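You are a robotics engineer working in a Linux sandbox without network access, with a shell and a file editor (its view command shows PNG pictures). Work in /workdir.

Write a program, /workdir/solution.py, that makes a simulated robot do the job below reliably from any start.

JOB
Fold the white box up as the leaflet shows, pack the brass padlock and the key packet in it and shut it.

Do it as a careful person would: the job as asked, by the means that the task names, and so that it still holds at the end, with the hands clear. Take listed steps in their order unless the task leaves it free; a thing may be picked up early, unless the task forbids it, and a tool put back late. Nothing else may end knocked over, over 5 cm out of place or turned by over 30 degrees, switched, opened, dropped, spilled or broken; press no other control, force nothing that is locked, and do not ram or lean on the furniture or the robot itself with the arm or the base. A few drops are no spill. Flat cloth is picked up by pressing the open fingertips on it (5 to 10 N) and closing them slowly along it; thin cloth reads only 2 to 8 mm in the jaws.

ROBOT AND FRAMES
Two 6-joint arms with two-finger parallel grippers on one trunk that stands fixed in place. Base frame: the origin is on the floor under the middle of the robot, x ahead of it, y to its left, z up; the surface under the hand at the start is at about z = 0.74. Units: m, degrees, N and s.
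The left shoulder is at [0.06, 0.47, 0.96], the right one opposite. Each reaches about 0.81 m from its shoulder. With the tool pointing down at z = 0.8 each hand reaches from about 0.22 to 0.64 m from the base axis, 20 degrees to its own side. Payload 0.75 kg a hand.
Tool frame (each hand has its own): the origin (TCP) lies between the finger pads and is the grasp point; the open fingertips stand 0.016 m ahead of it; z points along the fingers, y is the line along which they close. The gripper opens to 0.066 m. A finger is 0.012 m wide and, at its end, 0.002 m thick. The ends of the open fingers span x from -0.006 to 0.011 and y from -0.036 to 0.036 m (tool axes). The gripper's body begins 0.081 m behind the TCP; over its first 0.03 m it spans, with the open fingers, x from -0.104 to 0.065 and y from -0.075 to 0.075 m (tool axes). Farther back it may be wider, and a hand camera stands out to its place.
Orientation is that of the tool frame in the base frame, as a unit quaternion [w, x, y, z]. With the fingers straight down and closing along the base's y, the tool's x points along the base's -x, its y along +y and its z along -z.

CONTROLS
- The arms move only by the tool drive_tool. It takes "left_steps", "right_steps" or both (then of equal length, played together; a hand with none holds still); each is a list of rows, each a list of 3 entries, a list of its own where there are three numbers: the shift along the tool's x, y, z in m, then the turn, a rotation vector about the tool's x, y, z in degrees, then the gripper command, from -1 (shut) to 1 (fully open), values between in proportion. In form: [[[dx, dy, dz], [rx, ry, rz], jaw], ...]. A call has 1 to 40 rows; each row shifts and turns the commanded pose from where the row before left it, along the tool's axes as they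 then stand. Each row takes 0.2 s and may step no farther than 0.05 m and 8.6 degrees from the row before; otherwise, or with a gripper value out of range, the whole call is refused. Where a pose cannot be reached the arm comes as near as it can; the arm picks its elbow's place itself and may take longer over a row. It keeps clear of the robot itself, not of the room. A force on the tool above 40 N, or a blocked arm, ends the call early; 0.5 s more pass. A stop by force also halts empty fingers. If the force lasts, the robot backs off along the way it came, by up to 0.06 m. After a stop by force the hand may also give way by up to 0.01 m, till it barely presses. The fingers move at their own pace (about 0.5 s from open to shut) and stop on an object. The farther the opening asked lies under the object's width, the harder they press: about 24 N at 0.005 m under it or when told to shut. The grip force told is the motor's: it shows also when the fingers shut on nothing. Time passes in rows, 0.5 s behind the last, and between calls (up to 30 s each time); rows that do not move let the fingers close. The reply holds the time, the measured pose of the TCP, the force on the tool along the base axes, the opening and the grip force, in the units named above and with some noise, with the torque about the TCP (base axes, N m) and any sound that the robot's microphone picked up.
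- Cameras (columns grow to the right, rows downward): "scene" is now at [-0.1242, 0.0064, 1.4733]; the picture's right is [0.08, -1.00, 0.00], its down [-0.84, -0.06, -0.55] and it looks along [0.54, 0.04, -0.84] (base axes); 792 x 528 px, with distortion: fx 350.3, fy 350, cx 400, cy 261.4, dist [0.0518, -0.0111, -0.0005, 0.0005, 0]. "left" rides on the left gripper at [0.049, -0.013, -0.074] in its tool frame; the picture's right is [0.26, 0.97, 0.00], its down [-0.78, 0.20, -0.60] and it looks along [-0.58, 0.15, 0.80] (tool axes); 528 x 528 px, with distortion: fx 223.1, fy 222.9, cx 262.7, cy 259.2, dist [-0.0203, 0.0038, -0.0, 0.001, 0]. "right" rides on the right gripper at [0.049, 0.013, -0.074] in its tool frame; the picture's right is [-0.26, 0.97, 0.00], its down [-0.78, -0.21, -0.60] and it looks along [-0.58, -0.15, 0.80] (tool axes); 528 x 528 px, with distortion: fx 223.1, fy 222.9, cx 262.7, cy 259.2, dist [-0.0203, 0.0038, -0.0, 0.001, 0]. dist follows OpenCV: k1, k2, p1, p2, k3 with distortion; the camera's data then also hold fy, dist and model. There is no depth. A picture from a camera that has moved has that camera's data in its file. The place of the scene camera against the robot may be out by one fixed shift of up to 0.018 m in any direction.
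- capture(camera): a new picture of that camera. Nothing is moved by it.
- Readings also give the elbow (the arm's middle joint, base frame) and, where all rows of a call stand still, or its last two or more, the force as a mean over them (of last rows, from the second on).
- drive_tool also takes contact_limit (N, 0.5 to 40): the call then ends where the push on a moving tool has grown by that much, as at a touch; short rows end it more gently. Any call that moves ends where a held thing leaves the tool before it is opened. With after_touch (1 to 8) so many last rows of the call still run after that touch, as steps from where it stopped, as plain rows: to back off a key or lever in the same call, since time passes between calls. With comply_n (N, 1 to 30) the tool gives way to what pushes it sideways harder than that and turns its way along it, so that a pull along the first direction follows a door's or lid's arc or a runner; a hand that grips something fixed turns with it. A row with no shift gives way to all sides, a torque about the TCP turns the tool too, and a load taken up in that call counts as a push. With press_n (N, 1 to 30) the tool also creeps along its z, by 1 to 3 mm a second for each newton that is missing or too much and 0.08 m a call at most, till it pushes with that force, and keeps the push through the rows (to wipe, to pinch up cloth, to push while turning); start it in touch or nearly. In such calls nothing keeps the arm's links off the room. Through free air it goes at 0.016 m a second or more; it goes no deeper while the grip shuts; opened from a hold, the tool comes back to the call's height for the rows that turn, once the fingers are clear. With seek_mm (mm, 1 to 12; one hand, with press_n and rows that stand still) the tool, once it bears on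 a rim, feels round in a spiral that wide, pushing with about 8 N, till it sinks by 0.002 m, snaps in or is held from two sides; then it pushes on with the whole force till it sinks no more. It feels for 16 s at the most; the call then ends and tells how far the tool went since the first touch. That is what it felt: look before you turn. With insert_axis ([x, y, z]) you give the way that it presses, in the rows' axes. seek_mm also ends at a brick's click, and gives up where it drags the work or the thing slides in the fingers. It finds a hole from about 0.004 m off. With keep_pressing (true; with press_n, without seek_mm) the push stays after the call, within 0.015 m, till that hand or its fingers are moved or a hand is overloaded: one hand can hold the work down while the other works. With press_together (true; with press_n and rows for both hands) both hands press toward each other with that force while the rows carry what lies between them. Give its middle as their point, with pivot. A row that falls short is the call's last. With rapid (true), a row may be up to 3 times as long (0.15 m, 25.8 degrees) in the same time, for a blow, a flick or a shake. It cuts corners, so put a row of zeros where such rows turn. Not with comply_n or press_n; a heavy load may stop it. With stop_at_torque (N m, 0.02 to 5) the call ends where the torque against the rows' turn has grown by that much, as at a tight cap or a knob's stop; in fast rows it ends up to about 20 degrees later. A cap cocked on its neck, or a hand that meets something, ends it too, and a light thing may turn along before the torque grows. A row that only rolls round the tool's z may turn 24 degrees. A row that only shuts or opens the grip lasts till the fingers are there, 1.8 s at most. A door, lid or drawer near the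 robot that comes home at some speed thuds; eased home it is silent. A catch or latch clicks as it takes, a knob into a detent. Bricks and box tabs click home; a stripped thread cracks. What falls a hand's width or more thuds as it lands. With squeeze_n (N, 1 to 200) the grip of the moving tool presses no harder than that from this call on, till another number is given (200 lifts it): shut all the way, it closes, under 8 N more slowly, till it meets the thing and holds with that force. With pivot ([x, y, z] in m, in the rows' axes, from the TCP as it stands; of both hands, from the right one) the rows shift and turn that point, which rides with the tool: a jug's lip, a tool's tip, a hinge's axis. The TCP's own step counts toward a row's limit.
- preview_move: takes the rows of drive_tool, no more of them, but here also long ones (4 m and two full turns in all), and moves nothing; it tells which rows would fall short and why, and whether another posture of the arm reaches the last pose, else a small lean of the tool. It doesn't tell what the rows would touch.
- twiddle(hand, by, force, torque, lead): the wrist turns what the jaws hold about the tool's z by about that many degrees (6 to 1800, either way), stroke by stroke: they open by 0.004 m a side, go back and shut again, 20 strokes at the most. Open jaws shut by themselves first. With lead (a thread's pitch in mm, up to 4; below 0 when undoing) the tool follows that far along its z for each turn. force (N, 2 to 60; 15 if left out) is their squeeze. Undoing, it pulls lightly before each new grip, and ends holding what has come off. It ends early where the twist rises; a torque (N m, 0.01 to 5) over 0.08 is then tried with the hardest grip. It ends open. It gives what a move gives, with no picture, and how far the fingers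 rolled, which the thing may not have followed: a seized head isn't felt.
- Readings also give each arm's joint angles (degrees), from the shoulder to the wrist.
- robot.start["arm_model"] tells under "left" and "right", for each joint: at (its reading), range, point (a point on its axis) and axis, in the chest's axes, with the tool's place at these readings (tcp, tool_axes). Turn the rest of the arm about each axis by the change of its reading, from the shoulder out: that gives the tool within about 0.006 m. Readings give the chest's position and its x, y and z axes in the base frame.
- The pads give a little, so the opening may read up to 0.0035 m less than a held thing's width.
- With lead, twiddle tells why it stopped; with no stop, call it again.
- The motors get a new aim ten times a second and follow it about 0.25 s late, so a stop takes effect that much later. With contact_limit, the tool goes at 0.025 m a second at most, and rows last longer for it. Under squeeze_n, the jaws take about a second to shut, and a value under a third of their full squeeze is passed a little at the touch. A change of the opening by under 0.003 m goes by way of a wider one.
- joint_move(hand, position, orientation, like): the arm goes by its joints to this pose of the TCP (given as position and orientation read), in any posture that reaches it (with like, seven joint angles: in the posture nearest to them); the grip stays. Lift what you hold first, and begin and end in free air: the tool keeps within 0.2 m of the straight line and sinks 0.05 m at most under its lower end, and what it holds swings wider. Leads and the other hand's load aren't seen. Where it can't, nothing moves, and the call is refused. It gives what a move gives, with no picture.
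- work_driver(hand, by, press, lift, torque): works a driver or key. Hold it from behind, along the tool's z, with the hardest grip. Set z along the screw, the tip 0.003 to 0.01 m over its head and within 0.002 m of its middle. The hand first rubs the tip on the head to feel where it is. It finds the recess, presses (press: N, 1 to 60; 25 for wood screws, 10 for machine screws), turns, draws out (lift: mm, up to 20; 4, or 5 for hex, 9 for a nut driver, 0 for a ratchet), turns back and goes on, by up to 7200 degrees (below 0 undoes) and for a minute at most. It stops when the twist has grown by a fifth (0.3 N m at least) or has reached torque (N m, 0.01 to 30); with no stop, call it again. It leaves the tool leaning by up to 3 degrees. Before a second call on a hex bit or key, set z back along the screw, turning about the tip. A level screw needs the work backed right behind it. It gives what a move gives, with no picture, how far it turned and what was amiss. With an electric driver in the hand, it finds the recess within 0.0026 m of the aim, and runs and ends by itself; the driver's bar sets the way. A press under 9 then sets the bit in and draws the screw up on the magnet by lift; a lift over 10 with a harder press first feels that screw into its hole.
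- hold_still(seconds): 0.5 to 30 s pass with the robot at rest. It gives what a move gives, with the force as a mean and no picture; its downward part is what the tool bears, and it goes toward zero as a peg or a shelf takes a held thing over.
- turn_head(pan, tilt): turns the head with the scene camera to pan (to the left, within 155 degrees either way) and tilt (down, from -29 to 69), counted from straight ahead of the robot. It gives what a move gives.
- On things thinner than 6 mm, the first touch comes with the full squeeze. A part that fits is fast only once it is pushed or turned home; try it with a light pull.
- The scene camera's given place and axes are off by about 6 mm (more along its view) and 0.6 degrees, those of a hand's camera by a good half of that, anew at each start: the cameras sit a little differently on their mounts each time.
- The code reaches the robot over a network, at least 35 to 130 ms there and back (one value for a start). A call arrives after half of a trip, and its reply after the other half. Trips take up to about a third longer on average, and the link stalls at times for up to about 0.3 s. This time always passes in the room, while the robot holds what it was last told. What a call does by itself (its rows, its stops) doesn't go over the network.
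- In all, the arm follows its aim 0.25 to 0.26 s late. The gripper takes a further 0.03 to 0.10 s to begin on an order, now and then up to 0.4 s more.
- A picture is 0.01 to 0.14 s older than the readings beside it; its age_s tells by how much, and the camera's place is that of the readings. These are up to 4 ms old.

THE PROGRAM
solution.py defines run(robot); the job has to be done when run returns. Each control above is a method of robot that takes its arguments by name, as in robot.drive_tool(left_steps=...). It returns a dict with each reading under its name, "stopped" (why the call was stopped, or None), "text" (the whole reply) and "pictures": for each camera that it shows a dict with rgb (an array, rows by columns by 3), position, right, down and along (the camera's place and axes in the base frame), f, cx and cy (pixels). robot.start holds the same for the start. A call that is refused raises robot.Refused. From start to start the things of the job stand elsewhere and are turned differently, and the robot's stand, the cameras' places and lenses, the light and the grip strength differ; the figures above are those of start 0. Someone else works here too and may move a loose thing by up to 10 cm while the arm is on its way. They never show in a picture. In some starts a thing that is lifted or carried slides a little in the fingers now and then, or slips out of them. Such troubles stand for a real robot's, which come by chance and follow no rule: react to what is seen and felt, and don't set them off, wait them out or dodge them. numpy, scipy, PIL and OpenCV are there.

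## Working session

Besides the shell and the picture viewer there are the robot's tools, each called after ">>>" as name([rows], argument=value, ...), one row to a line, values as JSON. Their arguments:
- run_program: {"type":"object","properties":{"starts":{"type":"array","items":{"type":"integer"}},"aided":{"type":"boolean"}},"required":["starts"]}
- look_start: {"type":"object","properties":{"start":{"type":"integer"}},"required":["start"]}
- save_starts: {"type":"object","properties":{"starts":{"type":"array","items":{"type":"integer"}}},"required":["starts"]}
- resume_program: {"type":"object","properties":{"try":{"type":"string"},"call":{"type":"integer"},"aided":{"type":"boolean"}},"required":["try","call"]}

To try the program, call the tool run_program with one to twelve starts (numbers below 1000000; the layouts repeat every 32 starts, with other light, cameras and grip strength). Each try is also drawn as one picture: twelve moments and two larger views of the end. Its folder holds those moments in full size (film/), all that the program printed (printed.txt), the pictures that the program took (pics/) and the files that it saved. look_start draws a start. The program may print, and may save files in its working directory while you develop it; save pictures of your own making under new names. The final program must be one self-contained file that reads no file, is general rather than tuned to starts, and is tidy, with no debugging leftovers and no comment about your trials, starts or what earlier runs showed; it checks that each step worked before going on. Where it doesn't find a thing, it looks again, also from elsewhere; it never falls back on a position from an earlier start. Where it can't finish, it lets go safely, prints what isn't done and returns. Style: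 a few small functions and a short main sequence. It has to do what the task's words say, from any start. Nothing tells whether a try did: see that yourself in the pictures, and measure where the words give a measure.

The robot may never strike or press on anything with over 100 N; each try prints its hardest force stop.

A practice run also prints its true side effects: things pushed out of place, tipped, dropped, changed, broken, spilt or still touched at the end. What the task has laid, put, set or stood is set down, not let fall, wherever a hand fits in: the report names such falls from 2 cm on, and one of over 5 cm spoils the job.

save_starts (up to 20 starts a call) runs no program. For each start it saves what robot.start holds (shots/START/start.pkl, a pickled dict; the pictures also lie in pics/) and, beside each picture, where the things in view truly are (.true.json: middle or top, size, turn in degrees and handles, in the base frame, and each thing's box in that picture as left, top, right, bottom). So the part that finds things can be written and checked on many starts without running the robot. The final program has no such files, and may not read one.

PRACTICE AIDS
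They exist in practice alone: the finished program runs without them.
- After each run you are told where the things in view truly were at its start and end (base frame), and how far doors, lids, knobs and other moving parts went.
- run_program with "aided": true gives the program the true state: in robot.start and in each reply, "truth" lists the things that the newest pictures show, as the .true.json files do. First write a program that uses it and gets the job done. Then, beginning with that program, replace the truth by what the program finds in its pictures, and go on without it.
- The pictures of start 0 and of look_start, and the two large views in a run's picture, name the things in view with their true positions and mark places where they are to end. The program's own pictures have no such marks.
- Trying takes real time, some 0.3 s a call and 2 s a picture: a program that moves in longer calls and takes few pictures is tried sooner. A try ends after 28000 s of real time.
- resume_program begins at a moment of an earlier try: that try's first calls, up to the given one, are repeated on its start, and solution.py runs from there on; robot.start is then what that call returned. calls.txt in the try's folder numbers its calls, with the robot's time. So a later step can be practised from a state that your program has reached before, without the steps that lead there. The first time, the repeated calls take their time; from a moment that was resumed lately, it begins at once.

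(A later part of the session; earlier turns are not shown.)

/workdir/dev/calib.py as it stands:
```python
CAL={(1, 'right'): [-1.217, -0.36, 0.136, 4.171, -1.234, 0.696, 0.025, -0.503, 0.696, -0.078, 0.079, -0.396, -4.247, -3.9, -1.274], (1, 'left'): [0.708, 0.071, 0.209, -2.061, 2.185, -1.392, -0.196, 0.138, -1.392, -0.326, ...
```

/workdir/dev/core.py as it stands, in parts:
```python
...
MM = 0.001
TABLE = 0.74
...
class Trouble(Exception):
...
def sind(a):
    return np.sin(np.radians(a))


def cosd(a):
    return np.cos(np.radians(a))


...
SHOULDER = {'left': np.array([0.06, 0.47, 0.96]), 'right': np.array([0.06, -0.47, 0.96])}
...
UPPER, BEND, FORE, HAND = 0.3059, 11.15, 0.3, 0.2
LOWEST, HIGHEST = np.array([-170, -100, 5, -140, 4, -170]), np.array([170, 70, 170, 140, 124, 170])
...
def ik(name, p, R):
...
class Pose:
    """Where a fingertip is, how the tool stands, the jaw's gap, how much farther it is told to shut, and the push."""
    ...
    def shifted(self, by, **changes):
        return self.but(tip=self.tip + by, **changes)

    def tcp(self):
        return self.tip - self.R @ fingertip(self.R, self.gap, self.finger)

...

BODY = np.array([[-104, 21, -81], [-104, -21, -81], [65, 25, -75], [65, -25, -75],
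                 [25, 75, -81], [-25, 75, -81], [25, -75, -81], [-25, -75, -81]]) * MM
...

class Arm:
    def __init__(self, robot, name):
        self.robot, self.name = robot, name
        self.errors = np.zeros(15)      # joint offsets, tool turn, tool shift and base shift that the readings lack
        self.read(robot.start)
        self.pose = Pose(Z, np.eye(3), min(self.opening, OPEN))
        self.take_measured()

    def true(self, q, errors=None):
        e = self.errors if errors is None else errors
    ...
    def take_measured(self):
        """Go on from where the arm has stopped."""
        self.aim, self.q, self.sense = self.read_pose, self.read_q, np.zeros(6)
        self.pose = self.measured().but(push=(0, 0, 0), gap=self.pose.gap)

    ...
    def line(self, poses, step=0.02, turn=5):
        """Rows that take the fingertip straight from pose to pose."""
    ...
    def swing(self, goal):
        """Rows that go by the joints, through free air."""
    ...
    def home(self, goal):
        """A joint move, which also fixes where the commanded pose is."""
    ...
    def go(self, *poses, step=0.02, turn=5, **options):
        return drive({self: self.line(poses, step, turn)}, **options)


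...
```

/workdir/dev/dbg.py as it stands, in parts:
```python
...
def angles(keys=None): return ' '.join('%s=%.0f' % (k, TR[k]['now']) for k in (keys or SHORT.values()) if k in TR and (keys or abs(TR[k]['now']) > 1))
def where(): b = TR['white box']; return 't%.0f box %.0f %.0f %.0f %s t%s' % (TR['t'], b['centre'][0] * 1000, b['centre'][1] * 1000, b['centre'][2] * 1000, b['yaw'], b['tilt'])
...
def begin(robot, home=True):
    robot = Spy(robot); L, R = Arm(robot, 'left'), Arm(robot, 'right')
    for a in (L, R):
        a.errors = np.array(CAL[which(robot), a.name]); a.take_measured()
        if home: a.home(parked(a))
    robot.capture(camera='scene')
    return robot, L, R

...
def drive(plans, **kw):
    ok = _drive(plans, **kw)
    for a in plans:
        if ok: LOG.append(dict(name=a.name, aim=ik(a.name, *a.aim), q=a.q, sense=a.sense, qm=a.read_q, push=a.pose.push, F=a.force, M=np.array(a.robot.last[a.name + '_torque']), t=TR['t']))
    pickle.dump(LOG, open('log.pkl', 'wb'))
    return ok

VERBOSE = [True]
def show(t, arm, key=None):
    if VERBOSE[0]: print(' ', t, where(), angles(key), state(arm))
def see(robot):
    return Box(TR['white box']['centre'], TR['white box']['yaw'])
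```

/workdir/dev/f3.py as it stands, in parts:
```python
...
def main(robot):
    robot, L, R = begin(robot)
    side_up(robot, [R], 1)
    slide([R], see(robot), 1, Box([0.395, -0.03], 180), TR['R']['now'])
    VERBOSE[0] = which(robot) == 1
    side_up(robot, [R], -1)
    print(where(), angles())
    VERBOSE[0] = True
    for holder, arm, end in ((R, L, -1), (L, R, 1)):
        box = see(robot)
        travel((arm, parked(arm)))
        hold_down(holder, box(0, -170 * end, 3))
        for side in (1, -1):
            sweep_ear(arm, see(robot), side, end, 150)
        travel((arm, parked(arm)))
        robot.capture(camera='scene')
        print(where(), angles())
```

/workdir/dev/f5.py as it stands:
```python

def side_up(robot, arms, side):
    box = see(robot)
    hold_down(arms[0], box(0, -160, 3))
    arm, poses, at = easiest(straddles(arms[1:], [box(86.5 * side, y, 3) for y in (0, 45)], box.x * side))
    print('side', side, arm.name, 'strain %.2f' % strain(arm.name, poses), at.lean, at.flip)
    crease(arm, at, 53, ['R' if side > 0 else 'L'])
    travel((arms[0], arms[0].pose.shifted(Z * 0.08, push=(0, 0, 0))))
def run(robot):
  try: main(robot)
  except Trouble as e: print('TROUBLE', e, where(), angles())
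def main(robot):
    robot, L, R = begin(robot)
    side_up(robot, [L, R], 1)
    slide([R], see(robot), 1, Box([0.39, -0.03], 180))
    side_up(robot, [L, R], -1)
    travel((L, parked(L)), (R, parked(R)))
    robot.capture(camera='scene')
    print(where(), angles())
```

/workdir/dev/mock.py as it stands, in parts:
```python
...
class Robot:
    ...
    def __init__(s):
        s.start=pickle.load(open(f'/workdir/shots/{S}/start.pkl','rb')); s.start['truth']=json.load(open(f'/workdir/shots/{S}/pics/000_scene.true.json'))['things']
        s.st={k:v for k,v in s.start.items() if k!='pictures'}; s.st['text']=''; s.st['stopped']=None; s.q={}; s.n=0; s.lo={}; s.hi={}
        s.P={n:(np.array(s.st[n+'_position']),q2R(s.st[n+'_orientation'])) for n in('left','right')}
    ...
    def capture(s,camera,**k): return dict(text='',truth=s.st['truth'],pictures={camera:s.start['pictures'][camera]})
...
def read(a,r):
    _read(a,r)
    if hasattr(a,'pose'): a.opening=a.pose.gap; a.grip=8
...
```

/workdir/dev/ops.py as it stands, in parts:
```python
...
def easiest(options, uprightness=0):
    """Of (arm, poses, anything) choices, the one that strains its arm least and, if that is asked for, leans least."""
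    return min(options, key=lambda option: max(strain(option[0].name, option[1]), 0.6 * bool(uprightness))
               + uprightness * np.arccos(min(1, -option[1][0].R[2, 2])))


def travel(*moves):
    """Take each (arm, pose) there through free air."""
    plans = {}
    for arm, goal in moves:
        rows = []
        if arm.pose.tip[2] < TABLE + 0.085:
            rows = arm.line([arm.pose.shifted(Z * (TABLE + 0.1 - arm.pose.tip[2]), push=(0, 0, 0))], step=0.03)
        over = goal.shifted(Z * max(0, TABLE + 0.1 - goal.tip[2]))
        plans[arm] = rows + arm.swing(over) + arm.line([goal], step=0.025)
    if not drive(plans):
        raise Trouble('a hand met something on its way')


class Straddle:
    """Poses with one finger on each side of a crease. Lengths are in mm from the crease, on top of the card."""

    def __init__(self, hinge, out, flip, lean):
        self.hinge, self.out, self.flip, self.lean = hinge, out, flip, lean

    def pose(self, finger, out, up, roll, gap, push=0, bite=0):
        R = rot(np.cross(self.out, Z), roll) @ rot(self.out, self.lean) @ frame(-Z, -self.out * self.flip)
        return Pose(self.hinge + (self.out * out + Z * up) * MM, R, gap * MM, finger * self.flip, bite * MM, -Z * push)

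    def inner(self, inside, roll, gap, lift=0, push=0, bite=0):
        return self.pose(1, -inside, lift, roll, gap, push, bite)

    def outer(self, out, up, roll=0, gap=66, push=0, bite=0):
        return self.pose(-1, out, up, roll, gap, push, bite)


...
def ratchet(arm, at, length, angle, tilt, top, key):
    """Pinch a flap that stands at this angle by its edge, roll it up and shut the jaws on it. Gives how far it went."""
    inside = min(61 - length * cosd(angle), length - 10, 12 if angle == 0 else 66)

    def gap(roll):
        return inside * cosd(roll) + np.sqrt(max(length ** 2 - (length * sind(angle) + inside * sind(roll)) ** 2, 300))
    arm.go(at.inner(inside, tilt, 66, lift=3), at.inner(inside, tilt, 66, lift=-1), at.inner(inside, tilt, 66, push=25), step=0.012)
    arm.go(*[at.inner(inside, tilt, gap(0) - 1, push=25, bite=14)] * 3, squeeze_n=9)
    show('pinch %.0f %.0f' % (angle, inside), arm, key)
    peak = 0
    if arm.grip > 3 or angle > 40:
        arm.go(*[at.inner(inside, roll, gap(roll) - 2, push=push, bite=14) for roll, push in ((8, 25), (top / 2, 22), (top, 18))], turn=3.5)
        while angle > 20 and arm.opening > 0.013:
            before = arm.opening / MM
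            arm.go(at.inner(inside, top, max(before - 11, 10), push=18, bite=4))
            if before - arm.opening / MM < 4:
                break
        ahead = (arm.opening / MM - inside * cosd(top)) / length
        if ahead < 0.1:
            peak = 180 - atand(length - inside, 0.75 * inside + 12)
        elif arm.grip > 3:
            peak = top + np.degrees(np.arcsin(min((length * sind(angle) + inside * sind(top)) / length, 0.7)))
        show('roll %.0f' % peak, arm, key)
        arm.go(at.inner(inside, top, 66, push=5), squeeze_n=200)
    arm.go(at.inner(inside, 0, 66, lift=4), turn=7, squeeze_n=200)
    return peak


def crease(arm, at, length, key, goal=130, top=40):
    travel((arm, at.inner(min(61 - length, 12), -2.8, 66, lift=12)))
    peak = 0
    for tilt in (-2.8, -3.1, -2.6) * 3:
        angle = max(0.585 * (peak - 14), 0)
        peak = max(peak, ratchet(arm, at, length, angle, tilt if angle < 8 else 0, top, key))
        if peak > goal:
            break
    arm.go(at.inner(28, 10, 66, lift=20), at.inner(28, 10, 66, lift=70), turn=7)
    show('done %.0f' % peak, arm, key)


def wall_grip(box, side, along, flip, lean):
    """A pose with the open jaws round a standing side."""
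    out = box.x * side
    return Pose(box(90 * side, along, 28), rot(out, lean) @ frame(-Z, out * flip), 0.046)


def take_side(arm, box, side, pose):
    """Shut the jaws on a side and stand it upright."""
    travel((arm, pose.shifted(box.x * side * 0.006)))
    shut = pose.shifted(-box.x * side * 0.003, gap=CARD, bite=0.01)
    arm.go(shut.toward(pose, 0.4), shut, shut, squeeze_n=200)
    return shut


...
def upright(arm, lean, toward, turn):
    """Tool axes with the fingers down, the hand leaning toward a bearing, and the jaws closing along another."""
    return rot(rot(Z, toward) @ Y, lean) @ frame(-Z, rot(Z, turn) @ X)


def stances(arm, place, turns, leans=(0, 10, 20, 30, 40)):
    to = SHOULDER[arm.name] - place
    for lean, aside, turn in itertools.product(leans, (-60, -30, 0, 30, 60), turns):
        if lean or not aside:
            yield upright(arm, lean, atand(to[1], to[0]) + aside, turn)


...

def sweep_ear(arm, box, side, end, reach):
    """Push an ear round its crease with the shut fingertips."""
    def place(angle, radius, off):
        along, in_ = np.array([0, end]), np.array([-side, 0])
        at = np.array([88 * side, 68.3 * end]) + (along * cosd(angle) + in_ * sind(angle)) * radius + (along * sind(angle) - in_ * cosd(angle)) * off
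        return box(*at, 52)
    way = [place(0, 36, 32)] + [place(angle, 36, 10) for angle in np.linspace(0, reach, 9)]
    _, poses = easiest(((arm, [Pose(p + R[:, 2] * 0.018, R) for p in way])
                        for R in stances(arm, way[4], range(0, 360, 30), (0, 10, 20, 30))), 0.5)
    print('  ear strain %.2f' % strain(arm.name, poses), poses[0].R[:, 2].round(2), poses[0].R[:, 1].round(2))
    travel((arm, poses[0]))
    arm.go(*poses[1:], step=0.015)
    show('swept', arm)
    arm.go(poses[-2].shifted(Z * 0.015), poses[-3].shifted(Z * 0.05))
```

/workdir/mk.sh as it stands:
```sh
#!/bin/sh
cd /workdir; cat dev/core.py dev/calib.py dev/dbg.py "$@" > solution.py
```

>>> run_program(starts=[1,23,27], aided=true)

```text
start 1: the program ran to its end; ended at 128 s after 73 calls; force stops 1, the hardest at 40 N; side effects: none; picture: runs/038_start1/film.png
truly, at the start (base frame, m): white box middle [0.422, -0.065, 0.741], turned 173.0 degrees; brass padlock middle [0.492, 0.198, 0.748], turned 16.0 degrees; white box inside top [0.422, -0.066, 0.743], turned 173.0 degrees; key packet middle [0.41, 0.216, 0.748], turned 3.0 degrees; white box right side middle [0.31, -0.051, 0.741], turned to -0.0 degrees (shut 90.0, open 0.0); white box inner wall middle [0.441, 0.092, 0.741], turned to -0.0 degrees (shut 90.0, open 0.0); white box right back ear middle [0.298, -0.148, 0.741], turned to 0.0 degrees (shut 90.0, open 0.0); white box right front ear middle [0.322, 0.046, 0.741], turned to -0.0 degrees (shut 90.0, open 0.0); white box back wall middle [0.41, -0.162, 0.741], turned to -0.0 degrees (shut 90.0, open 0.0); white box wall top middle [0.438, 0.063, 0.741], turned to -0.0 degrees (shut 90.0, open 0.0); white box front wall middle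 [0.434, 0.033, 0.741], turned to -0.0 degrees (shut 90.0, open 0.0); white box right lid wing middle [0.298, -0.245, 0.741], turned to 0.0 degrees (shut 90.0, open 0.0); white box left side middle [0.535, -0.078, 0.741], turned to -0.0 degrees (shut 90.0, open 0.0); white box lid middle [0.399, -0.254, 0.741], turned to 0.0 degrees (shut 90.0, open 0.0); white box left back ear middle [0.523, -0.175, 0.741], turned to 0.0 degrees (shut 90.0, open 0.0); white box left front ear middle [0.546, 0.019, 0.741], turned to -0.0 degrees (shut 90.0, open 0.0)
truly, at the end (base frame, m): white box middle [0.374, -0.047, 0.741], turned 178.0 degrees; brass padlock middle [0.492, 0.198, 0.748], turned 16.0 degrees; white box inside top [0.374, -0.049, 0.743], turned 178.0 degrees; key packet middle [0.41, 0.216, 0.748], turned 3.0 degrees; white box lid flap middle [0.363, -0.327, 0.741], turned to 0.0 degrees (shut 90.0, open 0.0); lever key middle [0.366, 0.577, 0.781], turned -90.0 degrees; white box lid middle [0.367, -0.239, 0.742], turned to -0.0 degrees (shut 90.0, open 0.0); white box right lid wing middle [0.265, -0.238, 0.742], turned to 0.1 degrees (shut 90.0, open 0.0); cover screw middle [0.363, 0.607, 0.765], turned 90.0 degrees; white box left lid wing middle [0.468, -0.246, 0.742], turned to 0.8 degrees (shut 90.0, open 0.0); white box right back ear middle [0.275, -0.141, 0.766], turned to -0.3 degrees (shut 90.0, open 0.0); white box back wall middle [0.37, -0.146, 0.742], turned to 0.0 degrees (shut 90.0, open 0.0); white box inner wall middle [0.38, 0.11, 0.742], turned to 0.1 degrees (shut 90.0, open 0.0); white box left back ear middle [0.483, -0.149, 0.744], turned to 0.2 degrees (shut 90.0, open 0.0); white box wall top middle [0.379, 0.081, 0.742], turned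 to -0.1 degrees (shut 90.0, open 0.0); white box right front ear middle [0.283, 0.054, 0.766], turned to -0.3 degrees (shut 90.0, open 0.0)
truly, parts that move: white box right side turns from 90 (shut) to 0 (open) degrees: -0 at the start, -0 to 137.9 on the way, 70.8 at the end; white box inner wall turns from 90 (shut) to 0 (open) degrees: -0 at the start, -0 to 0.2 on the way, 0.1 at the end; white box right back ear turns from 90 (shut) to 0 (open) degrees: 0 at the start, -5.5 to 0.1 on the way, -0.3 at the end; white box right front ear turns from 90 (shut) to 0 (open) degrees: -0 at the start, -5.6 to -0 on the way, -0.3 at the end; white box back wall turns from 90 (shut) to 0 (open) degrees: -0 at the start, -0.1 to 0.5 on the way, 0 at the end; white box wall top turns from 90 (shut) to 0 (open) degrees: -0 at the start, -0.2 to -0 on the way, -0.1 at the end; white box front wall turns from 90 (shut) to 0 (open) degrees: -0 at the start, -0.1 to 0.2 on the way, 0.1 at the end; white box right lid wing turns from 90 (shut) to 0 (open) degrees: 0 at the start, 0 to 0.1 on the way, 0.1 at the end
side 1 right strain 0.39 -20 -1
  pinch 0 8 t14 box 422 -65 741 173.0 t0 R=0 r e[-4 -2 -1] r[-1  1  1] F[-2 -2 26] g56.0/8
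  roll 46 t17 box 422 -65 741 173.0 t0 R=43 r e[-8  0  1] r[0 0 2] F[-9 -6 23] g50.2/8
  pinch 18 11 t24 box 422 -65 741 173.0 t0 R=16 r e[-1  0 -1] r[0 0 2] F[-1 -2 22] g59.9/8
  roll 67 t28 box 422 -65 741 173.0 t0 R=59 r e[-8  0  1] r[0 0 2] F[-10  -8  24] g49.4/8
  pinch 31 15 t34 box 422 -65 741 173.0 t0 R=27 r e[-2 -1 -1] r[0 0 2] F[-1 -1 27] g59.1/8
  ! 39.0 stopped in row 2 (right hand): the force on the tool passed its limit at 40 N (the readings are from after the stop); the commanded pose is now the measured one
  roll 122 t42 box 423 -64 741 173.0 t0 R=124 r e[-7  3  1] r[-1 -1  1] F[-13  -6  17] g6.5/0
  pinch 63 37 t48 box 434 -62 741 174.0 t0 R=64 r e[ 0 -5 -1] r[0 0 0] F[-1 -2 16] g49.8/2
  roll 158 t54 box 436 -60 741 174.0 t0 R=138 r e[-1 -1  1] r[-1  0  0] F[-16 -12  21] g13.4/8
  done 158 t59 box 446 -56 741 175.0 t0 R=71 r e[5 0 9] r[ 1 -1 -1] F[ 0  0 -7] g66.0/0
  grip t63 box 450 -56 742 175.0 t0 R=89 r e[4 0 9] r[ 1 -1  0] F[-8 -9  3] g2.0/21
  slid t65 box 400 -31 742 179.0 t0 R=88 r e[8 1 9] r[ 1 -1 -1] F[ 8 10 -6] g2.0/20
side -1 right strain 0.94 20 1
  pinch 0 8 t76 box 401 -31 741 179.0 t0 L=1 r e[ 7 -7  0] r[-1 -1 -1] F[14 10  8] g54.2/7
  roll 0 t80 box 399 -33 741 177.0 t0 L=6 r e[  7 -11   1] r[ 0  0 -1] F[ 6  3 -1] g43.1/0
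  pinch 0 8 t86 box 395 -34 743 178.0 t1 L=3 r e[ 6 -7  0] r[ 0 -1 -1] F[ 8  7 10] g55.5/2
  pinch 0 8 t91 box 393 -36 743 178.0 t1 L=2 r e[ 7 -5  0] r[-1  0 -1] F[-8 -4 10] g46.9/0
  pinch 0 8 t96 box 392 -36 744 177.0 t2 L=2 r e[ 7 -5  0] r[-1  0 -1] F[ 5  5 10] g46.9/2
  pinch 0 8 t102 box 391 -38 744 177.0 t2 L=2 r e[ 8 -4  0] r[-1  0 -1] F[2 3 9] g48.0/1
  pinch 0 8 t106 box 387 -40 744 177.0 t1 L=2 r e[ 6 -5  0] r[-1  0 -1] F[-2  0 11] g46.8/1
  pinch 0 8 t111 box 384 -41 743 177.0 t1 L=1 r e[ 7 -5  0] r[-1  0 -1] F[ 8  5 10] g47.0/1
  pinch 0 8 t116 box 382 -43 744 177.0 t1 L=2 r e[ 8 -6  0] r[-1  0 -1] F[14 11  8] g47.8/0
  pinch 0 8 t121 box 378 -46 745 177.0 t2 L=2 r e[ 6 -4  0] r[-1  0 -1] F[ 3  3 10] g46.7/1
  done 0 t124 box 374 -47 741 178.0 t0 L=6 r e[ 4  0 12] r[ 0 -1  0] F[ 0  0 -7] g66.0/0
t128 box 374 -47 741 178.0 t0 R=71 L=6

start 23: the program ran to its end; ended at 141 s after 74 calls; force stops 1, the hardest at 40 N; side effects: none; picture: runs/038_start23/film.png
truly, at the start (base frame, m): white box middle [0.424, -0.049, 0.741], turned -173.0 degrees; brass padlock middle [0.382, 0.335, 0.748], turned -17.0 degrees; white box inside top [0.424, -0.051, 0.743], turned -173.0 degrees; key packet middle [0.422, 0.204, 0.748], turned -35.0 degrees; white box right side middle [0.312, -0.062, 0.741], turned to -0.0 degrees (shut 90.0, open 0.0); white box right front ear middle [0.3, 0.034, 0.741], turned to -0.0 degrees (shut 90.0, open 0.0); white box right back ear middle [0.323, -0.159, 0.741], turned to 0.0 degrees (shut 90.0, open 0.0); white box front wall middle [0.413, 0.048, 0.741], turned to -0.0 degrees (shut 90.0, open 0.0); white box back wall middle [0.436, -0.147, 0.741], turned to -0.0 degrees (shut 90.0, open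 0.0); white box wall top middle [0.409, 0.078, 0.741], turned to -0.0 degrees (shut 90.0, open 0.0); white box inner wall middle [0.406, 0.107, 0.741], turned to -0.0 degrees (shut 90.0, open 0.0); white box left side middle [0.536, -0.036, 0.741], turned to -0.0 degrees (shut 90.0, open 0.0); white box right lid wing middle [0.345, -0.254, 0.741], turned to 0.0 degrees (shut 90.0, open 0.0); white box left front ear middle [0.525, 0.061, 0.741], turned to -0.0 degrees (shut 90.0, open 0.0); white box lid middle [0.446, -0.239, 0.741], turned to -0.0 degrees (shut 90.0, open 0.0); white box left back ear middle [0.548, -0.133, 0.741], turned to 0.0 degrees (shut 90.0, open 0.0)
truly, at the end (base frame, m): white box middle [0.37, -0.038, 0.742], turned 175.0 degrees; brass padlock middle [0.382, 0.335, 0.748], turned -17.0 degrees; white box inside top [0.37, -0.04, 0.743], turned 175.0 degrees; key packet middle [0.422, 0.204, 0.748], turned -35.0 degrees; white box lid flap middle [0.344, -0.317, 0.741], turned to 0.0 degrees (shut 90.0, open 0.0); white box lid middle [0.352, -0.229, 0.741], turned to 0.0 degrees (shut 90.0, open 0.0); lever key middle [0.365, 0.627, 0.781], turned -90.0 degrees; white box right lid wing middle [0.25, -0.222, 0.742], turned to 0.0 degrees (shut 90.0, open 0.0); white box left lid wing middle [0.453, -0.241, 0.742], turned to 0.4 degrees (shut 90.0, open 0.0); cover screw middle [0.363, 0.657, 0.765], turned 90.0 degrees; white box right back ear middle [0.27, -0.127, 0.768], turned to -0.1 degrees (shut 90.0, open 0.0); white box back wall middle [0.361, -0.136, 0.741], turned to -0.0 degrees (shut 90.0, open 0.0); white box left back ear middle [0.473, -0.146, 0.745], turned to 0.5 degrees (shut 90.0, open 0.0); white box inner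 wall middle [0.385, 0.119, 0.741], turned to 0.0 degrees (shut 90.0, open 0.0); white box wall top middle [0.382, 0.089, 0.742], turned to -0.0 degrees (shut 90.0, open 0.0); white box right front ear middle [0.288, 0.067, 0.768], turned to 0.1 degrees (shut 90.0, open 0.0)
truly, parts that move: white box right side turns from 90 (shut) to 0 (open) degrees: -0 at the start, -0 to 144 on the way, 79.1 at the end; white box right front ear turns from 90 (shut) to 0 (open) degrees: -0 at the start, -14.8 to 0.1 on the way, 0.1 at the end; white box right back ear turns from 90 (shut) to 0 (open) degrees: 0 at the start, -15 to 0.1 on the way, -0.1 at the end; white box front wall turns from 90 (shut) to 0 (open) degrees: -0 at the start, -0.1 to 0.3 on the way, 0 at the end; white box back wall turns from 90 (shut) to 0 (open) degrees: -0 at the start, -0.1 to 0.6 on the way, -0 at the end; white box wall top turns from 90 (shut) to 0 (open) degrees: -0 at the start, -0.2 to -0 on the way, -0 at the end; white box inner wall turns from 90 (shut) to 0 (open) degrees: -0 at the start, -0 to 0.3 on the way, 0 at the end; white box left side turns from 90 (shut) to 0 (open) degrees: -0 at the start, -0 to 14.6 on the way, 7.2 at the end
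side 1 right strain 0.61 -30 -1
  pinch 0 8 t14 box 424 -49 741 -173.0 t0 R=0 r e[ 0 -1 -1] r[0 0 0] F[-4 -6 30] g61.6/8
  roll 46 t18 box 424 -49 741 -173.0 t0 R=43 r e[-8 -2  1] r[0 0 2] F[-13 -11  25] g50.2/4
  pinch 18 11 t25 box 424 -49 741 -173.0 t0 R=17 r e[-1  0  0] r[ 0 -1  2] F[-3 -1 21] g59.1/8
  roll 67 t28 box 424 -49 741 -173.0 t0 R=60 r e[-8 -2  1] r[0 0 2] F[-14 -13  27] g48.6/5
  pinch 31 15 t35 box 424 -49 741 -173.0 t0 R=28 r e[ 0 -1  0] r[ 0 -1  1] F[ 0  1 21] g59.8/8
  roll 122 t42 box 424 -49 741 -173.0 t0 R=131 r e[-9 -3  1] r[-1  1  1] F[-16 -11  26] g4.3/0
  pinch 63 37 t49 box 424 -49 741 -173.0 t0 R=69 r e[ 0 -1  0] r[ 0 -1  1] F[ 4  3 18] g51.8/4
  ! 54.1 stopped in row 3 (right hand): the force on the tool passed its limit at 40 N (the readings are from after the stop); the commanded pose is now the measured one
  roll 158 t56 box 432 -44 741 -172.0 t0 R=144 r e[3 1 2] r[-1 -1  0] F[-14 -12  24] g15.9/10
  done 158 t61 box 432 -44 742 -172.0 t0 R=80 r e[3 1 9] r[ 1 -2  0] F[ 2  2 -7] g65.4/0
  grip t67 box 438 -45 742 -172.0 t0 R=88 r e[ 4  2 10] r[ 1 -2  0] F[ -8 -10   2] g1.8/23
  slid t68 box 399 -30 742 -180.0 t1 R=88 r e[7 1 8] r[ 1 -2  0] F[ 7 12 -5] g1.8/22
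side -1 right strain 0.97 20 1
  pinch 0 8 t80 box 397 -31 741 180.0 t0 L=1 r e[ 5 -3  0] r[ 0 -1  0] F[8 5 6] g56.2/8
  roll 0 t84 box 392 -33 741 179.0 t0 L=2 r e[ 5 -8  1] r[ 0  0 -1] F[ 5  5 -3] g42.1/0
  pinch 0 8 t91 box 391 -33 741 179.0 t0 L=1 r e[ 7 -1  0] r[ 0 -1  0] F[ 8  7 10] g48.8/6
  roll 0 t96 box 390 -34 741 177.0 t0 L=15 r e[ 3 -6  2] r[ 0  0 -1] F[3 3 0] g44.0/0
  pinch 0 8 t102 box 388 -35 743 178.0 t1 L=1 r e[ 6 -1  0] r[ 0 -1  0] F[ 7  6 10] g46.8/2
  pinch 0 8 t108 box 384 -37 743 178.0 t1 L=1 r e[ 6 -2  0] r[ 0 -1  0] F[ 6  5 11] g46.8/2
  pinch 0 8 t112 box 382 -36 742 177.0 t1 L=1 r e[ 5 -2  0] r[ 0 -1  0] F[ 9  7 10] g47.6/2
  pinch 0 8 t118 box 380 -37 742 177.0 t0 L=0 r e[ 6 -2  0] r[ 0 -1  0] F[-2 -1 11] g46.9/0
  pinch 0 8 t123 box 377 -38 742 176.0 t0 L=0 r e[ 5 -2  0] r[ 0 -1  0] F[ 3  4 11] g47.5/2
  pinch 0 8 t128 box 375 -38 742 176.0 t0 L=0 r e[ 5 -1  0] r[ 0 -1  0] F[-6 -3 10] g46.1/1
  pinch 0 8 t133 box 372 -38 742 175.0 t0 L=0 r e[ 6 -1  0] r[ 0 -1  0] F[ 4  3 11] g47.7/2
  done 0 t136 box 370 -38 741 175.0 t0 L=7 r e[ 2  0 12] r[ 1 -1  0] F[ 1  2 -6] g66.1/0
t140 box 370 -38 742 175.0 t0 R=79 L=7

start 27: the program ran to its end; ended at 141 s after 76 calls; force stops 1, the hardest at 40 N; side effects: none; picture: runs/038_start27/film.png
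truly, at the start (base frame, m): white box middle [0.407, -0.038, 0.741], turned -168.0 degrees; brass padlock middle [0.44, 0.208, 0.748], turned -31.0 degrees; white box inside top [0.407, -0.039, 0.743], turned -168.0 degrees; key packet middle [0.602, 0.157, 0.748], turned -13.0 degrees; white box inner wall middle [0.374, 0.117, 0.741], turned to -0.0 degrees (shut 90.0, open 0.0); white box wall top middle [0.38, 0.088, 0.741], turned to -0.0 degrees (shut 90.0, open 0.0); white box front wall middle [0.386, 0.059, 0.741], turned to -0.0 degrees (shut 90.0, open 0.0); white box left front ear middle [0.497, 0.081, 0.741], turned to -0.0 degrees (shut 90.0, open 0.0); white box right front ear middle [0.276, 0.034, 0.741], turned to -0.0 degrees (shut 90.0, open 0.0); white box right side middle [0.296, -0.061, 0.741], turned to -0.0 degrees (shut 90.0, open 0.0); white box right back ear middle [0.316, -0.157, 0.741], turned to 0.0 degrees (shut 90.0, open 0.0); white box back wall middle [0.427, -0.134, 0.741], turned to -0.0 degrees (shut 90.0, open 0.0); white box left side middle [0.517, -0.014, 0.741], turned to -0.0 degrees (shut 90.0, open 0.0); white box right lid wing middle [0.347, -0.249, 0.741], turned to 0.0 degrees (shut 90.0, open 0.0); lever key middle [0.366, 0.527, 0.781], turned -90.0 degrees; white box lid middle [0.447, -0.225, 0.741], turned to 0.0 degrees (shut 90.0, open 0.0)
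truly, at the end (base frame, m): white box middle [0.371, -0.045, 0.741], turned 172.0 degrees; brass padlock middle [0.44, 0.208, 0.748], turned -31.0 degrees; white box inside top [0.371, -0.047, 0.743], turned 172.0 degrees; key packet middle [0.602, 0.157, 0.748], turned -13.0 degrees; lever key middle [0.366, 0.527, 0.781], turned -90.0 degrees; white box lid flap middle [0.33, -0.322, 0.742], turned to 0.0 degrees (shut 90.0, open 0.0); cover screw middle [0.363, 0.557, 0.765], turned 90.0 degrees; white box lid middle [0.343, -0.235, 0.741], turned to -0.0 degrees (shut 90.0, open 0.0); white box left lid wing middle [0.443, -0.253, 0.742], turned to 0.2 degrees (shut 90.0, open 0.0); white box right lid wing middle [0.242, -0.223, 0.742], turned to 0.3 degrees (shut 90.0, open 0.0); white box back wall middle [0.357, -0.143, 0.741], turned to 0.0 degrees (shut 90.0, open 0.0); white box right back ear middle [0.264, -0.128, 0.767], turned to -2.2 degrees (shut 90.0, open 0.0); white box left back ear middle [0.468, -0.158, 0.748], turned to 0.2 degrees (shut 90.0, open 0.0); white box inner wall middle [0.395, 0.11, 0.742], turned to 0.0 degrees (shut 90.0, open 0.0); lock cover middle [0.463, 0.663, 0.747], turned -93.0 degrees; white box right front ear middle [0.292, 0.065, 0.767], turned to -2.3 degrees (shut 90.0, open 0.0)
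truly, parts that move: white box inner wall turns from 90 (shut) to 0 (open) degrees: -0 at the start, -0.1 to 0.3 on the way, 0 at the end; white box wall top turns from 90 (shut) to 0 (open) degrees: -0 at the start, -0.3 to -0 on the way, -0 at the end; white box front wall turns from 90 (shut) to 0 (open) degrees: -0 at the start, -0.1 to 0.3 on the way, 0 at the end; white box left front ear turns from 90 (shut) to 0 (open) degrees: -0 at the start, -0 to 0.5 on the way, 0.5 at the end; white box right front ear turns from 90 (shut) to 0 (open) degrees: -0 at the start, -16.5 to -0 on the way, -2.3 at the end; white box right side turns from 90 (shut) to 0 (open) degrees: -0 at the start, -0 to 143.1 on the way, 75.3 at the end; white box right back ear turns from 90 (shut) to 0 (open) degrees: 0 at the start, -16.6 to 0.1 on the way, -2.2 at the end; white box back wall turns from 90 (shut) to 0 (open) degrees: -0 at the start, -0.3 to 0.3 on the way, 0 at the end
side 1 right strain 0.61 -30 -1
  pinch 0 8 t14 box 406 -38 741 -168.0 t0 R=0 r e[ 0 -2 -1] r[-1  0  0] F[-5 -3 27] g63.3/8
  roll 46 t18 box 407 -38 741 -168.0 t0 R=43 r e[-8 -4  0] r[-1  0  2] F[-11 -10  25] g50.5/8
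  pinch 18 11 t24 box 406 -38 741 -168.0 t0 R=19 r e[-2 -1 -1] r[ 0 -1  2] F[-1  0 22] g58.9/9
  roll 67 t27 box 406 -38 741 -168.0 t0 R=64 r e[-6 -2  1] r[0 0 2] F[-12 -10  26] g50.0/5
  pinch 31 15 t34 box 406 -38 741 -168.0 t0 R=31 r e[ 0 -1 -1] r[ 0 -1  1] F[ 0 -1 24] g59.3/8
  roll 122 t39 box 406 -38 741 -168.0 t0 R=136 r e[-7 -3  2] r[-1  1  0] F[-12 -11  26] g3.8/11
  pinch 63 37 t45 box 406 -38 741 -168.0 t0 R=67 r e[ 0 -2 -1] r[ 0 -1  1] F[ 0  1 20] g55.4/4
  ! 51.3 stopped in row 1 (right hand): the force on the tool passed its limit at 40 N (the readings are from after the stop); the commanded pose is now the measured one
  roll 158 t51 box 406 -38 741 -168.0 t0 R=143 r e[0 0 0] r[0 0 0] F[4 1 5] g16.8/6
  done 158 t56 box 410 -37 741 -167.0 t0 R=76 r e[ 2  1 10] r[ 1 -1  0] F[ 0  0 -7] g66.0/0
  grip t61 box 414 -37 742 -167.0 t0 R=88 rf=-2 rb=-2 r e[4 2 9] r[ 1 -1  1] F[-7 -9  2] g2.0/33
  slid t63 box 396 -33 742 180.0 t0 R=88 rf=-2 rb=-2 r e[6 1 9] r[ 1 -1  0] F[ -6 -10   2] g2.0/33
side -1 right strain 0.98 20 1
  pinch 0 8 t73 box 397 -33 741 180.0 t0 L=1 r e[ 3 -2 -1] r[ 0 -1  0] F[12  9  7] g57.3/6
  roll 0 t77 box 392 -37 741 179.0 t0 L=8 r e[ 2 -7  0] r[ 0  0 -1] F[4 3 1] g47.0/0
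  pinch 0 8 t83 box 390 -39 741 179.0 t0 L=6 r e[ 4 -3 -1] r[ 0 -1  0] F[12 10  8] g49.6/9
  roll 46 t87 box 389 -38 741 177.0 t0 L=46 r e[ 1 -6  1] r[ 2  1 -2] F[5 4 0] g49.0/7
  pinch 18 11 t94 box 388 -40 742 177.0 t0 L=12 r e[ 4 -3 -1] r[ 0 -1  0] F[8 6 8] g49.8/9
  roll 67 t97 box 386 -42 741 176.0 t0 L=50 r e[ 0 -5  1] r[ 1  1 -2] F[4 3 3] g48.6/6
  pinch 31 15 t104 box 386 -42 741 176.0 t0 L=20 r e[ 2 -4 -1] r[ 0 -1  0] F[-1  0 10] g50.7/7
  roll 84 t108 box 383 -44 741 175.0 t0 L=61 r e[ 1 -5  1] r[ 2  0 -2] F[ 4  1 13] g46.4/9
  pinch 41 21 t115 box 383 -43 741 175.0 t0 L=30 r e[ 2 -2 -1] r[ 0 -1  0] F[8 7 9] g49.6/6
  roll 84 t119 box 377 -45 741 173.0 t0 L=71 r e[-1 -4  1] r[ 2  0 -2] F[ 0 -2 17] g42.2/5
  pinch 41 21 t126 box 376 -46 742 173.0 t0 L=2 r e[ 4 -3 -1] r[ 0 -1  0] F[7 5 8] g46.3/1
  roll 131 t131 box 375 -47 741 172.0 t0 L=4 r e[ 5 -5  1] r[1 0 0] F[6 4 8] g4.2/0
  done 131 t136 box 372 -46 741 171.0 t0 L=13 r e[ 2  0 13] r[ 1 -1  0] F[ 3  2 -7] g66.0/0
t140 box 371 -45 741 172.0 t0 R=75 L=13 rf=-2 rb=-2
```

```bash
cd /workdir
python3 - <<'E'
s=open('dev/core.py').read()
a=s.index('BODY = np.array'); b=s.index('class Arm:')
s=s[:a]+'''# Balls (x, y, z, radius in tool axes) that cover the hand behind its fingers.
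BALLS = np.array([[0, 55, -98, 22], [0, -55, -98, 22], [0, 0, -105, 36], [-78, 0, -98, 28], [44, 0, -88, 25],
                  [0, 0, -150, 40], [0, 0, -200, 40], [0, 0, -45, 26]]) * MM


def balls(pose):
    return pose.tcp() + BALLS[:, :3] @ pose.R.T


def strain(arm, poses):
    """How near these poses come to the arm's limits, the table, the robot's plate and the other hand: under 1 is within them."""
    worst, before, others = 0, None, balls(arm.other.pose)
    for pose in poses:
        p, hand = pose.tcp(), balls(pose)
        q = ik(arm.name, p, pose.R)
        if q is None:
            return 9
        plate = (np.maximum(hand[:, 0] - 0.175, hand[:, 2] - 0.845) - BALLS[:, 3]).min()
        apart = (np.linalg.norm(hand[:, None] - others, axis=2) - BALLS[:, 3:] - BALLS[:, 3]).min()
        worst = max(worst, (np.linalg.norm(p - pose.R[:, 2] * HAND - SHOULDER[arm.name]) - 0.47) / 0.11,
                    1 - np.minimum(q - LOWEST, HIGHEST - q).min() / 25,
                    1 - ((hand[:, 2] - BALLS[:, 3]).min() - TABLE - 0.005) / 0.03, 1 - plate / 0.04, 1 - (apart - 0.01) / 0.05,
                    0 if before is None else np.abs(q - before).max() / 120)
        before = q
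    return worst


'''+s[b:]
s=s.replace("""        self.aim, self.q, self.sense = self.read_pose, self.read_q, np.zeros(6)
""","""        self.aim, self.q, self.sense, self.adrift = self.read_pose, self.read_q, np.zeros(6), True
""")
s=s.replace("""        self.take_measured()
        self.aim = p, R
""","""        self.take_measured()
        self.aim, self.adrift = (p, R), False
""")
open('dev/core.py','w').write(s)
s=open('dev/dbg.py').read()
s=s.replace("    for a in (L, R):\n        a.errors","    L.other, R.other = R, L\n    for a in (L, R):\n        a.errors")
open('dev/dbg.py','w').write(s)
s=open('dev/ops.py').read()
s=s.replace("strain(option[0].name,","strain(option[0],").replace("strain(arm.name,","strain(arm,")
a=s.index('def travel'); b=s.index('class Straddle')
s=s[:a]+'''def travel(*moves):
    """Take each (arm, pose) there through free air."""
    plans = {}
    for arm, goal in moves:
        above = arm.pose.shifted(Z * max(0, TABLE + 0.1 - arm.pose.tip[2]), push=(0, 0, 0))
        if arm.adrift:
            arm.go(above, step=0.03)
            arm.home(above)
        rows = arm.line([above], step=0.03) if arm.pose.tip[2] < TABLE + 0.085 else []
        over = goal.shifted(Z * max(0, TABLE + 0.1 - goal.tip[2]))
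        plans[arm] = rows + arm.swing(over) + arm.line([goal], step=0.025)
    if not drive(plans):
        raise Trouble('a hand met something on its way')


'''+s[b:]
s=s.replace("((8, 25), (top / 2, 22), (top, 18))","((8, 24), (top / 2, 20), (top, 14))").replace("max(before - 11, 10), push=18, bite=4)","max(before - 11, 10), push=8, bite=4)")
s=s.replace("""    travel((arm, at.inner(min(61 - length, 12), -2.8, 66, lift=12)))
    peak = 0
    for tilt in (-2.8, -3.1, -2.6) * 3:
""","""    peak = 0
    for attempt, tilt in enumerate((-2.8, -3.1, -2.6) * 3):
        if arm.adrift or not attempt:
            travel((arm, at.inner(min(61 - length, 12), -2.8, 66, lift=12)))
""").replace("goal=130","goal=115")
a=s.index('def sweep_ear')
s=s[:a]+'''def fold_ear(arm, box, side, end, reach):
    """One hand holds the side upright while the other pushes its ear round with the shut fingertips."""
    def place(angle, off):
        along, in_ = np.array([0, end]), np.array([-side, 0])
        return box(*np.array([86.5 * side, 68.3 * end]) + along * (36 * cosd(angle) + off * sind(angle)) + in_ * (36 * sind(angle) - off * cosd(angle)), 52)
    holder = arm.other
    grips = [wall_grip(box, side, -25 * end, flip, lean * end * side) for flip in (1, -1) for lean in (35, 42)]
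    _, (grip,) = easiest((holder, [grip]) for grip in grips if grip.R[:, 0] @ box.y * end > 0)
    take_side(holder, box, side, grip)
    show('held %.2f' % strain(holder, [grip]), holder)
    way = [place(0, 26)] + [place(angle, 10) for angle in np.linspace(0, reach, 9)]
    _, poses = easiest(((arm, [Pose(p + R[:, 2] * 0.018, R) for p in way[::3]])
                        for R in stances(arm, way[4], range(0, 360, 30), (0, 10, 20, 30))), 0.5)
    R = poses[0].R
    poses = [Pose(p + R[:, 2] * 0.018, R) for p in way]
    print('  ear strain %.2f' % strain(arm, poses), R[:, 2].round(2), R[:, 1].round(2))
    travel((arm, poses[0]))
    arm.go(*poses[1:6], step=0.012)
    show('half', arm)
    arm.go(*poses[6:], step=0.012)
    show('swept', arm)
    arm.go(poses[-2].shifted(Z * 0.005), poses[-3].shifted(Z * 0.015), poses[-4].shifted(Z * 0.05))
    holder.go(grip, grip)
'''
open('dev/ops.py','w').write(s)
s=open('dev/f5.py').read().replace("strain(arm.name,","strain(arm,")
s=s.replace("    side_up(robot, [L, R], 1)\n","    VERBOSE[0] = False\n    side_up(robot, [L, R], 1)\n    print(where(), angles())\n").replace("    side_up(robot, [L, R], -1)\n","    VERBOSE[0] = True\n    side_up(robot, [L, R], -1)\n")
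s+='''    for side in (1, -1):
        for arm, end in ((L, -1), (R, 1)):
            fold_ear(arm, see(robot), side, end, 150)
            travel((L, ready(L)), (R, ready(R)))
            print(where(), angles())
    robot.capture(camera='left'); robot.capture(camera='right')
def ready(a): s = 1 if a.name == 'left' else -1; return Pose([0.38, 0.17 * s - 0.02, 0.88], upright(a, 20, 90 * s, 0), a.pose.gap)
'''
open('dev/f5.py','w').write(s)
E
./mk.sh dev/ops.py dev/f5.py && sed -i 's/s.start=pickle/s.t0=0; s.start=pickle/' dev/mock.py && python3 dev/mock.py 27 v | grep -v "^  [a-z].* box" | head -40
```

```text
side 1 right strain 0.43 -40 -1
t0 box 407 -38 741 -168.0 t0 
side -1 right strain 0.97 40 -1
t0 box 407 -38 741 -168.0 t0 
  ear strain 0.64 [-0.08 -0.15 -0.98] [-0.5   0.86 -0.09]
t0 box 407 -38 741 -168.0 t0 
  ear strain 0.52 [ 0.23  0.25 -0.94] [0.46 0.82 0.33]
t0 box 407 -38 741 -168.0 t0 
  ear strain 0.60 [ 0.24 -0.25 -0.94] [ 0.46 -0.82  0.33]
t0 box 407 -38 741 -168.0 t0 
  ear strain 0.58 [ 0.34  0.06 -0.94] [0.81 0.49 0.32]
t0 box 407 -38 741 -168.0 t0 
ok rows 608
left [ -62.  -14.   67.  -54.   10. -144.] [-16.  50. 122.   5.  68. 108.]
right [  13.  -12.   46.  -15.   17. -138.] [ 59.  68. 124. 123.  78. 117.]
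```

```bash
cd /workdir && sed -i 's/for y in (0, 45)\], box.x \* side))/for y in (0, 45)], box.x * side), 0.3)/' dev/f5.py && ./mk.sh dev/ops.py dev/f5.py && python3 dev/mock.py 1 v | grep "^side"
```

```text
side 1 right strain 0.55 -10 1
side -1 right strain 0.92 10 1
```

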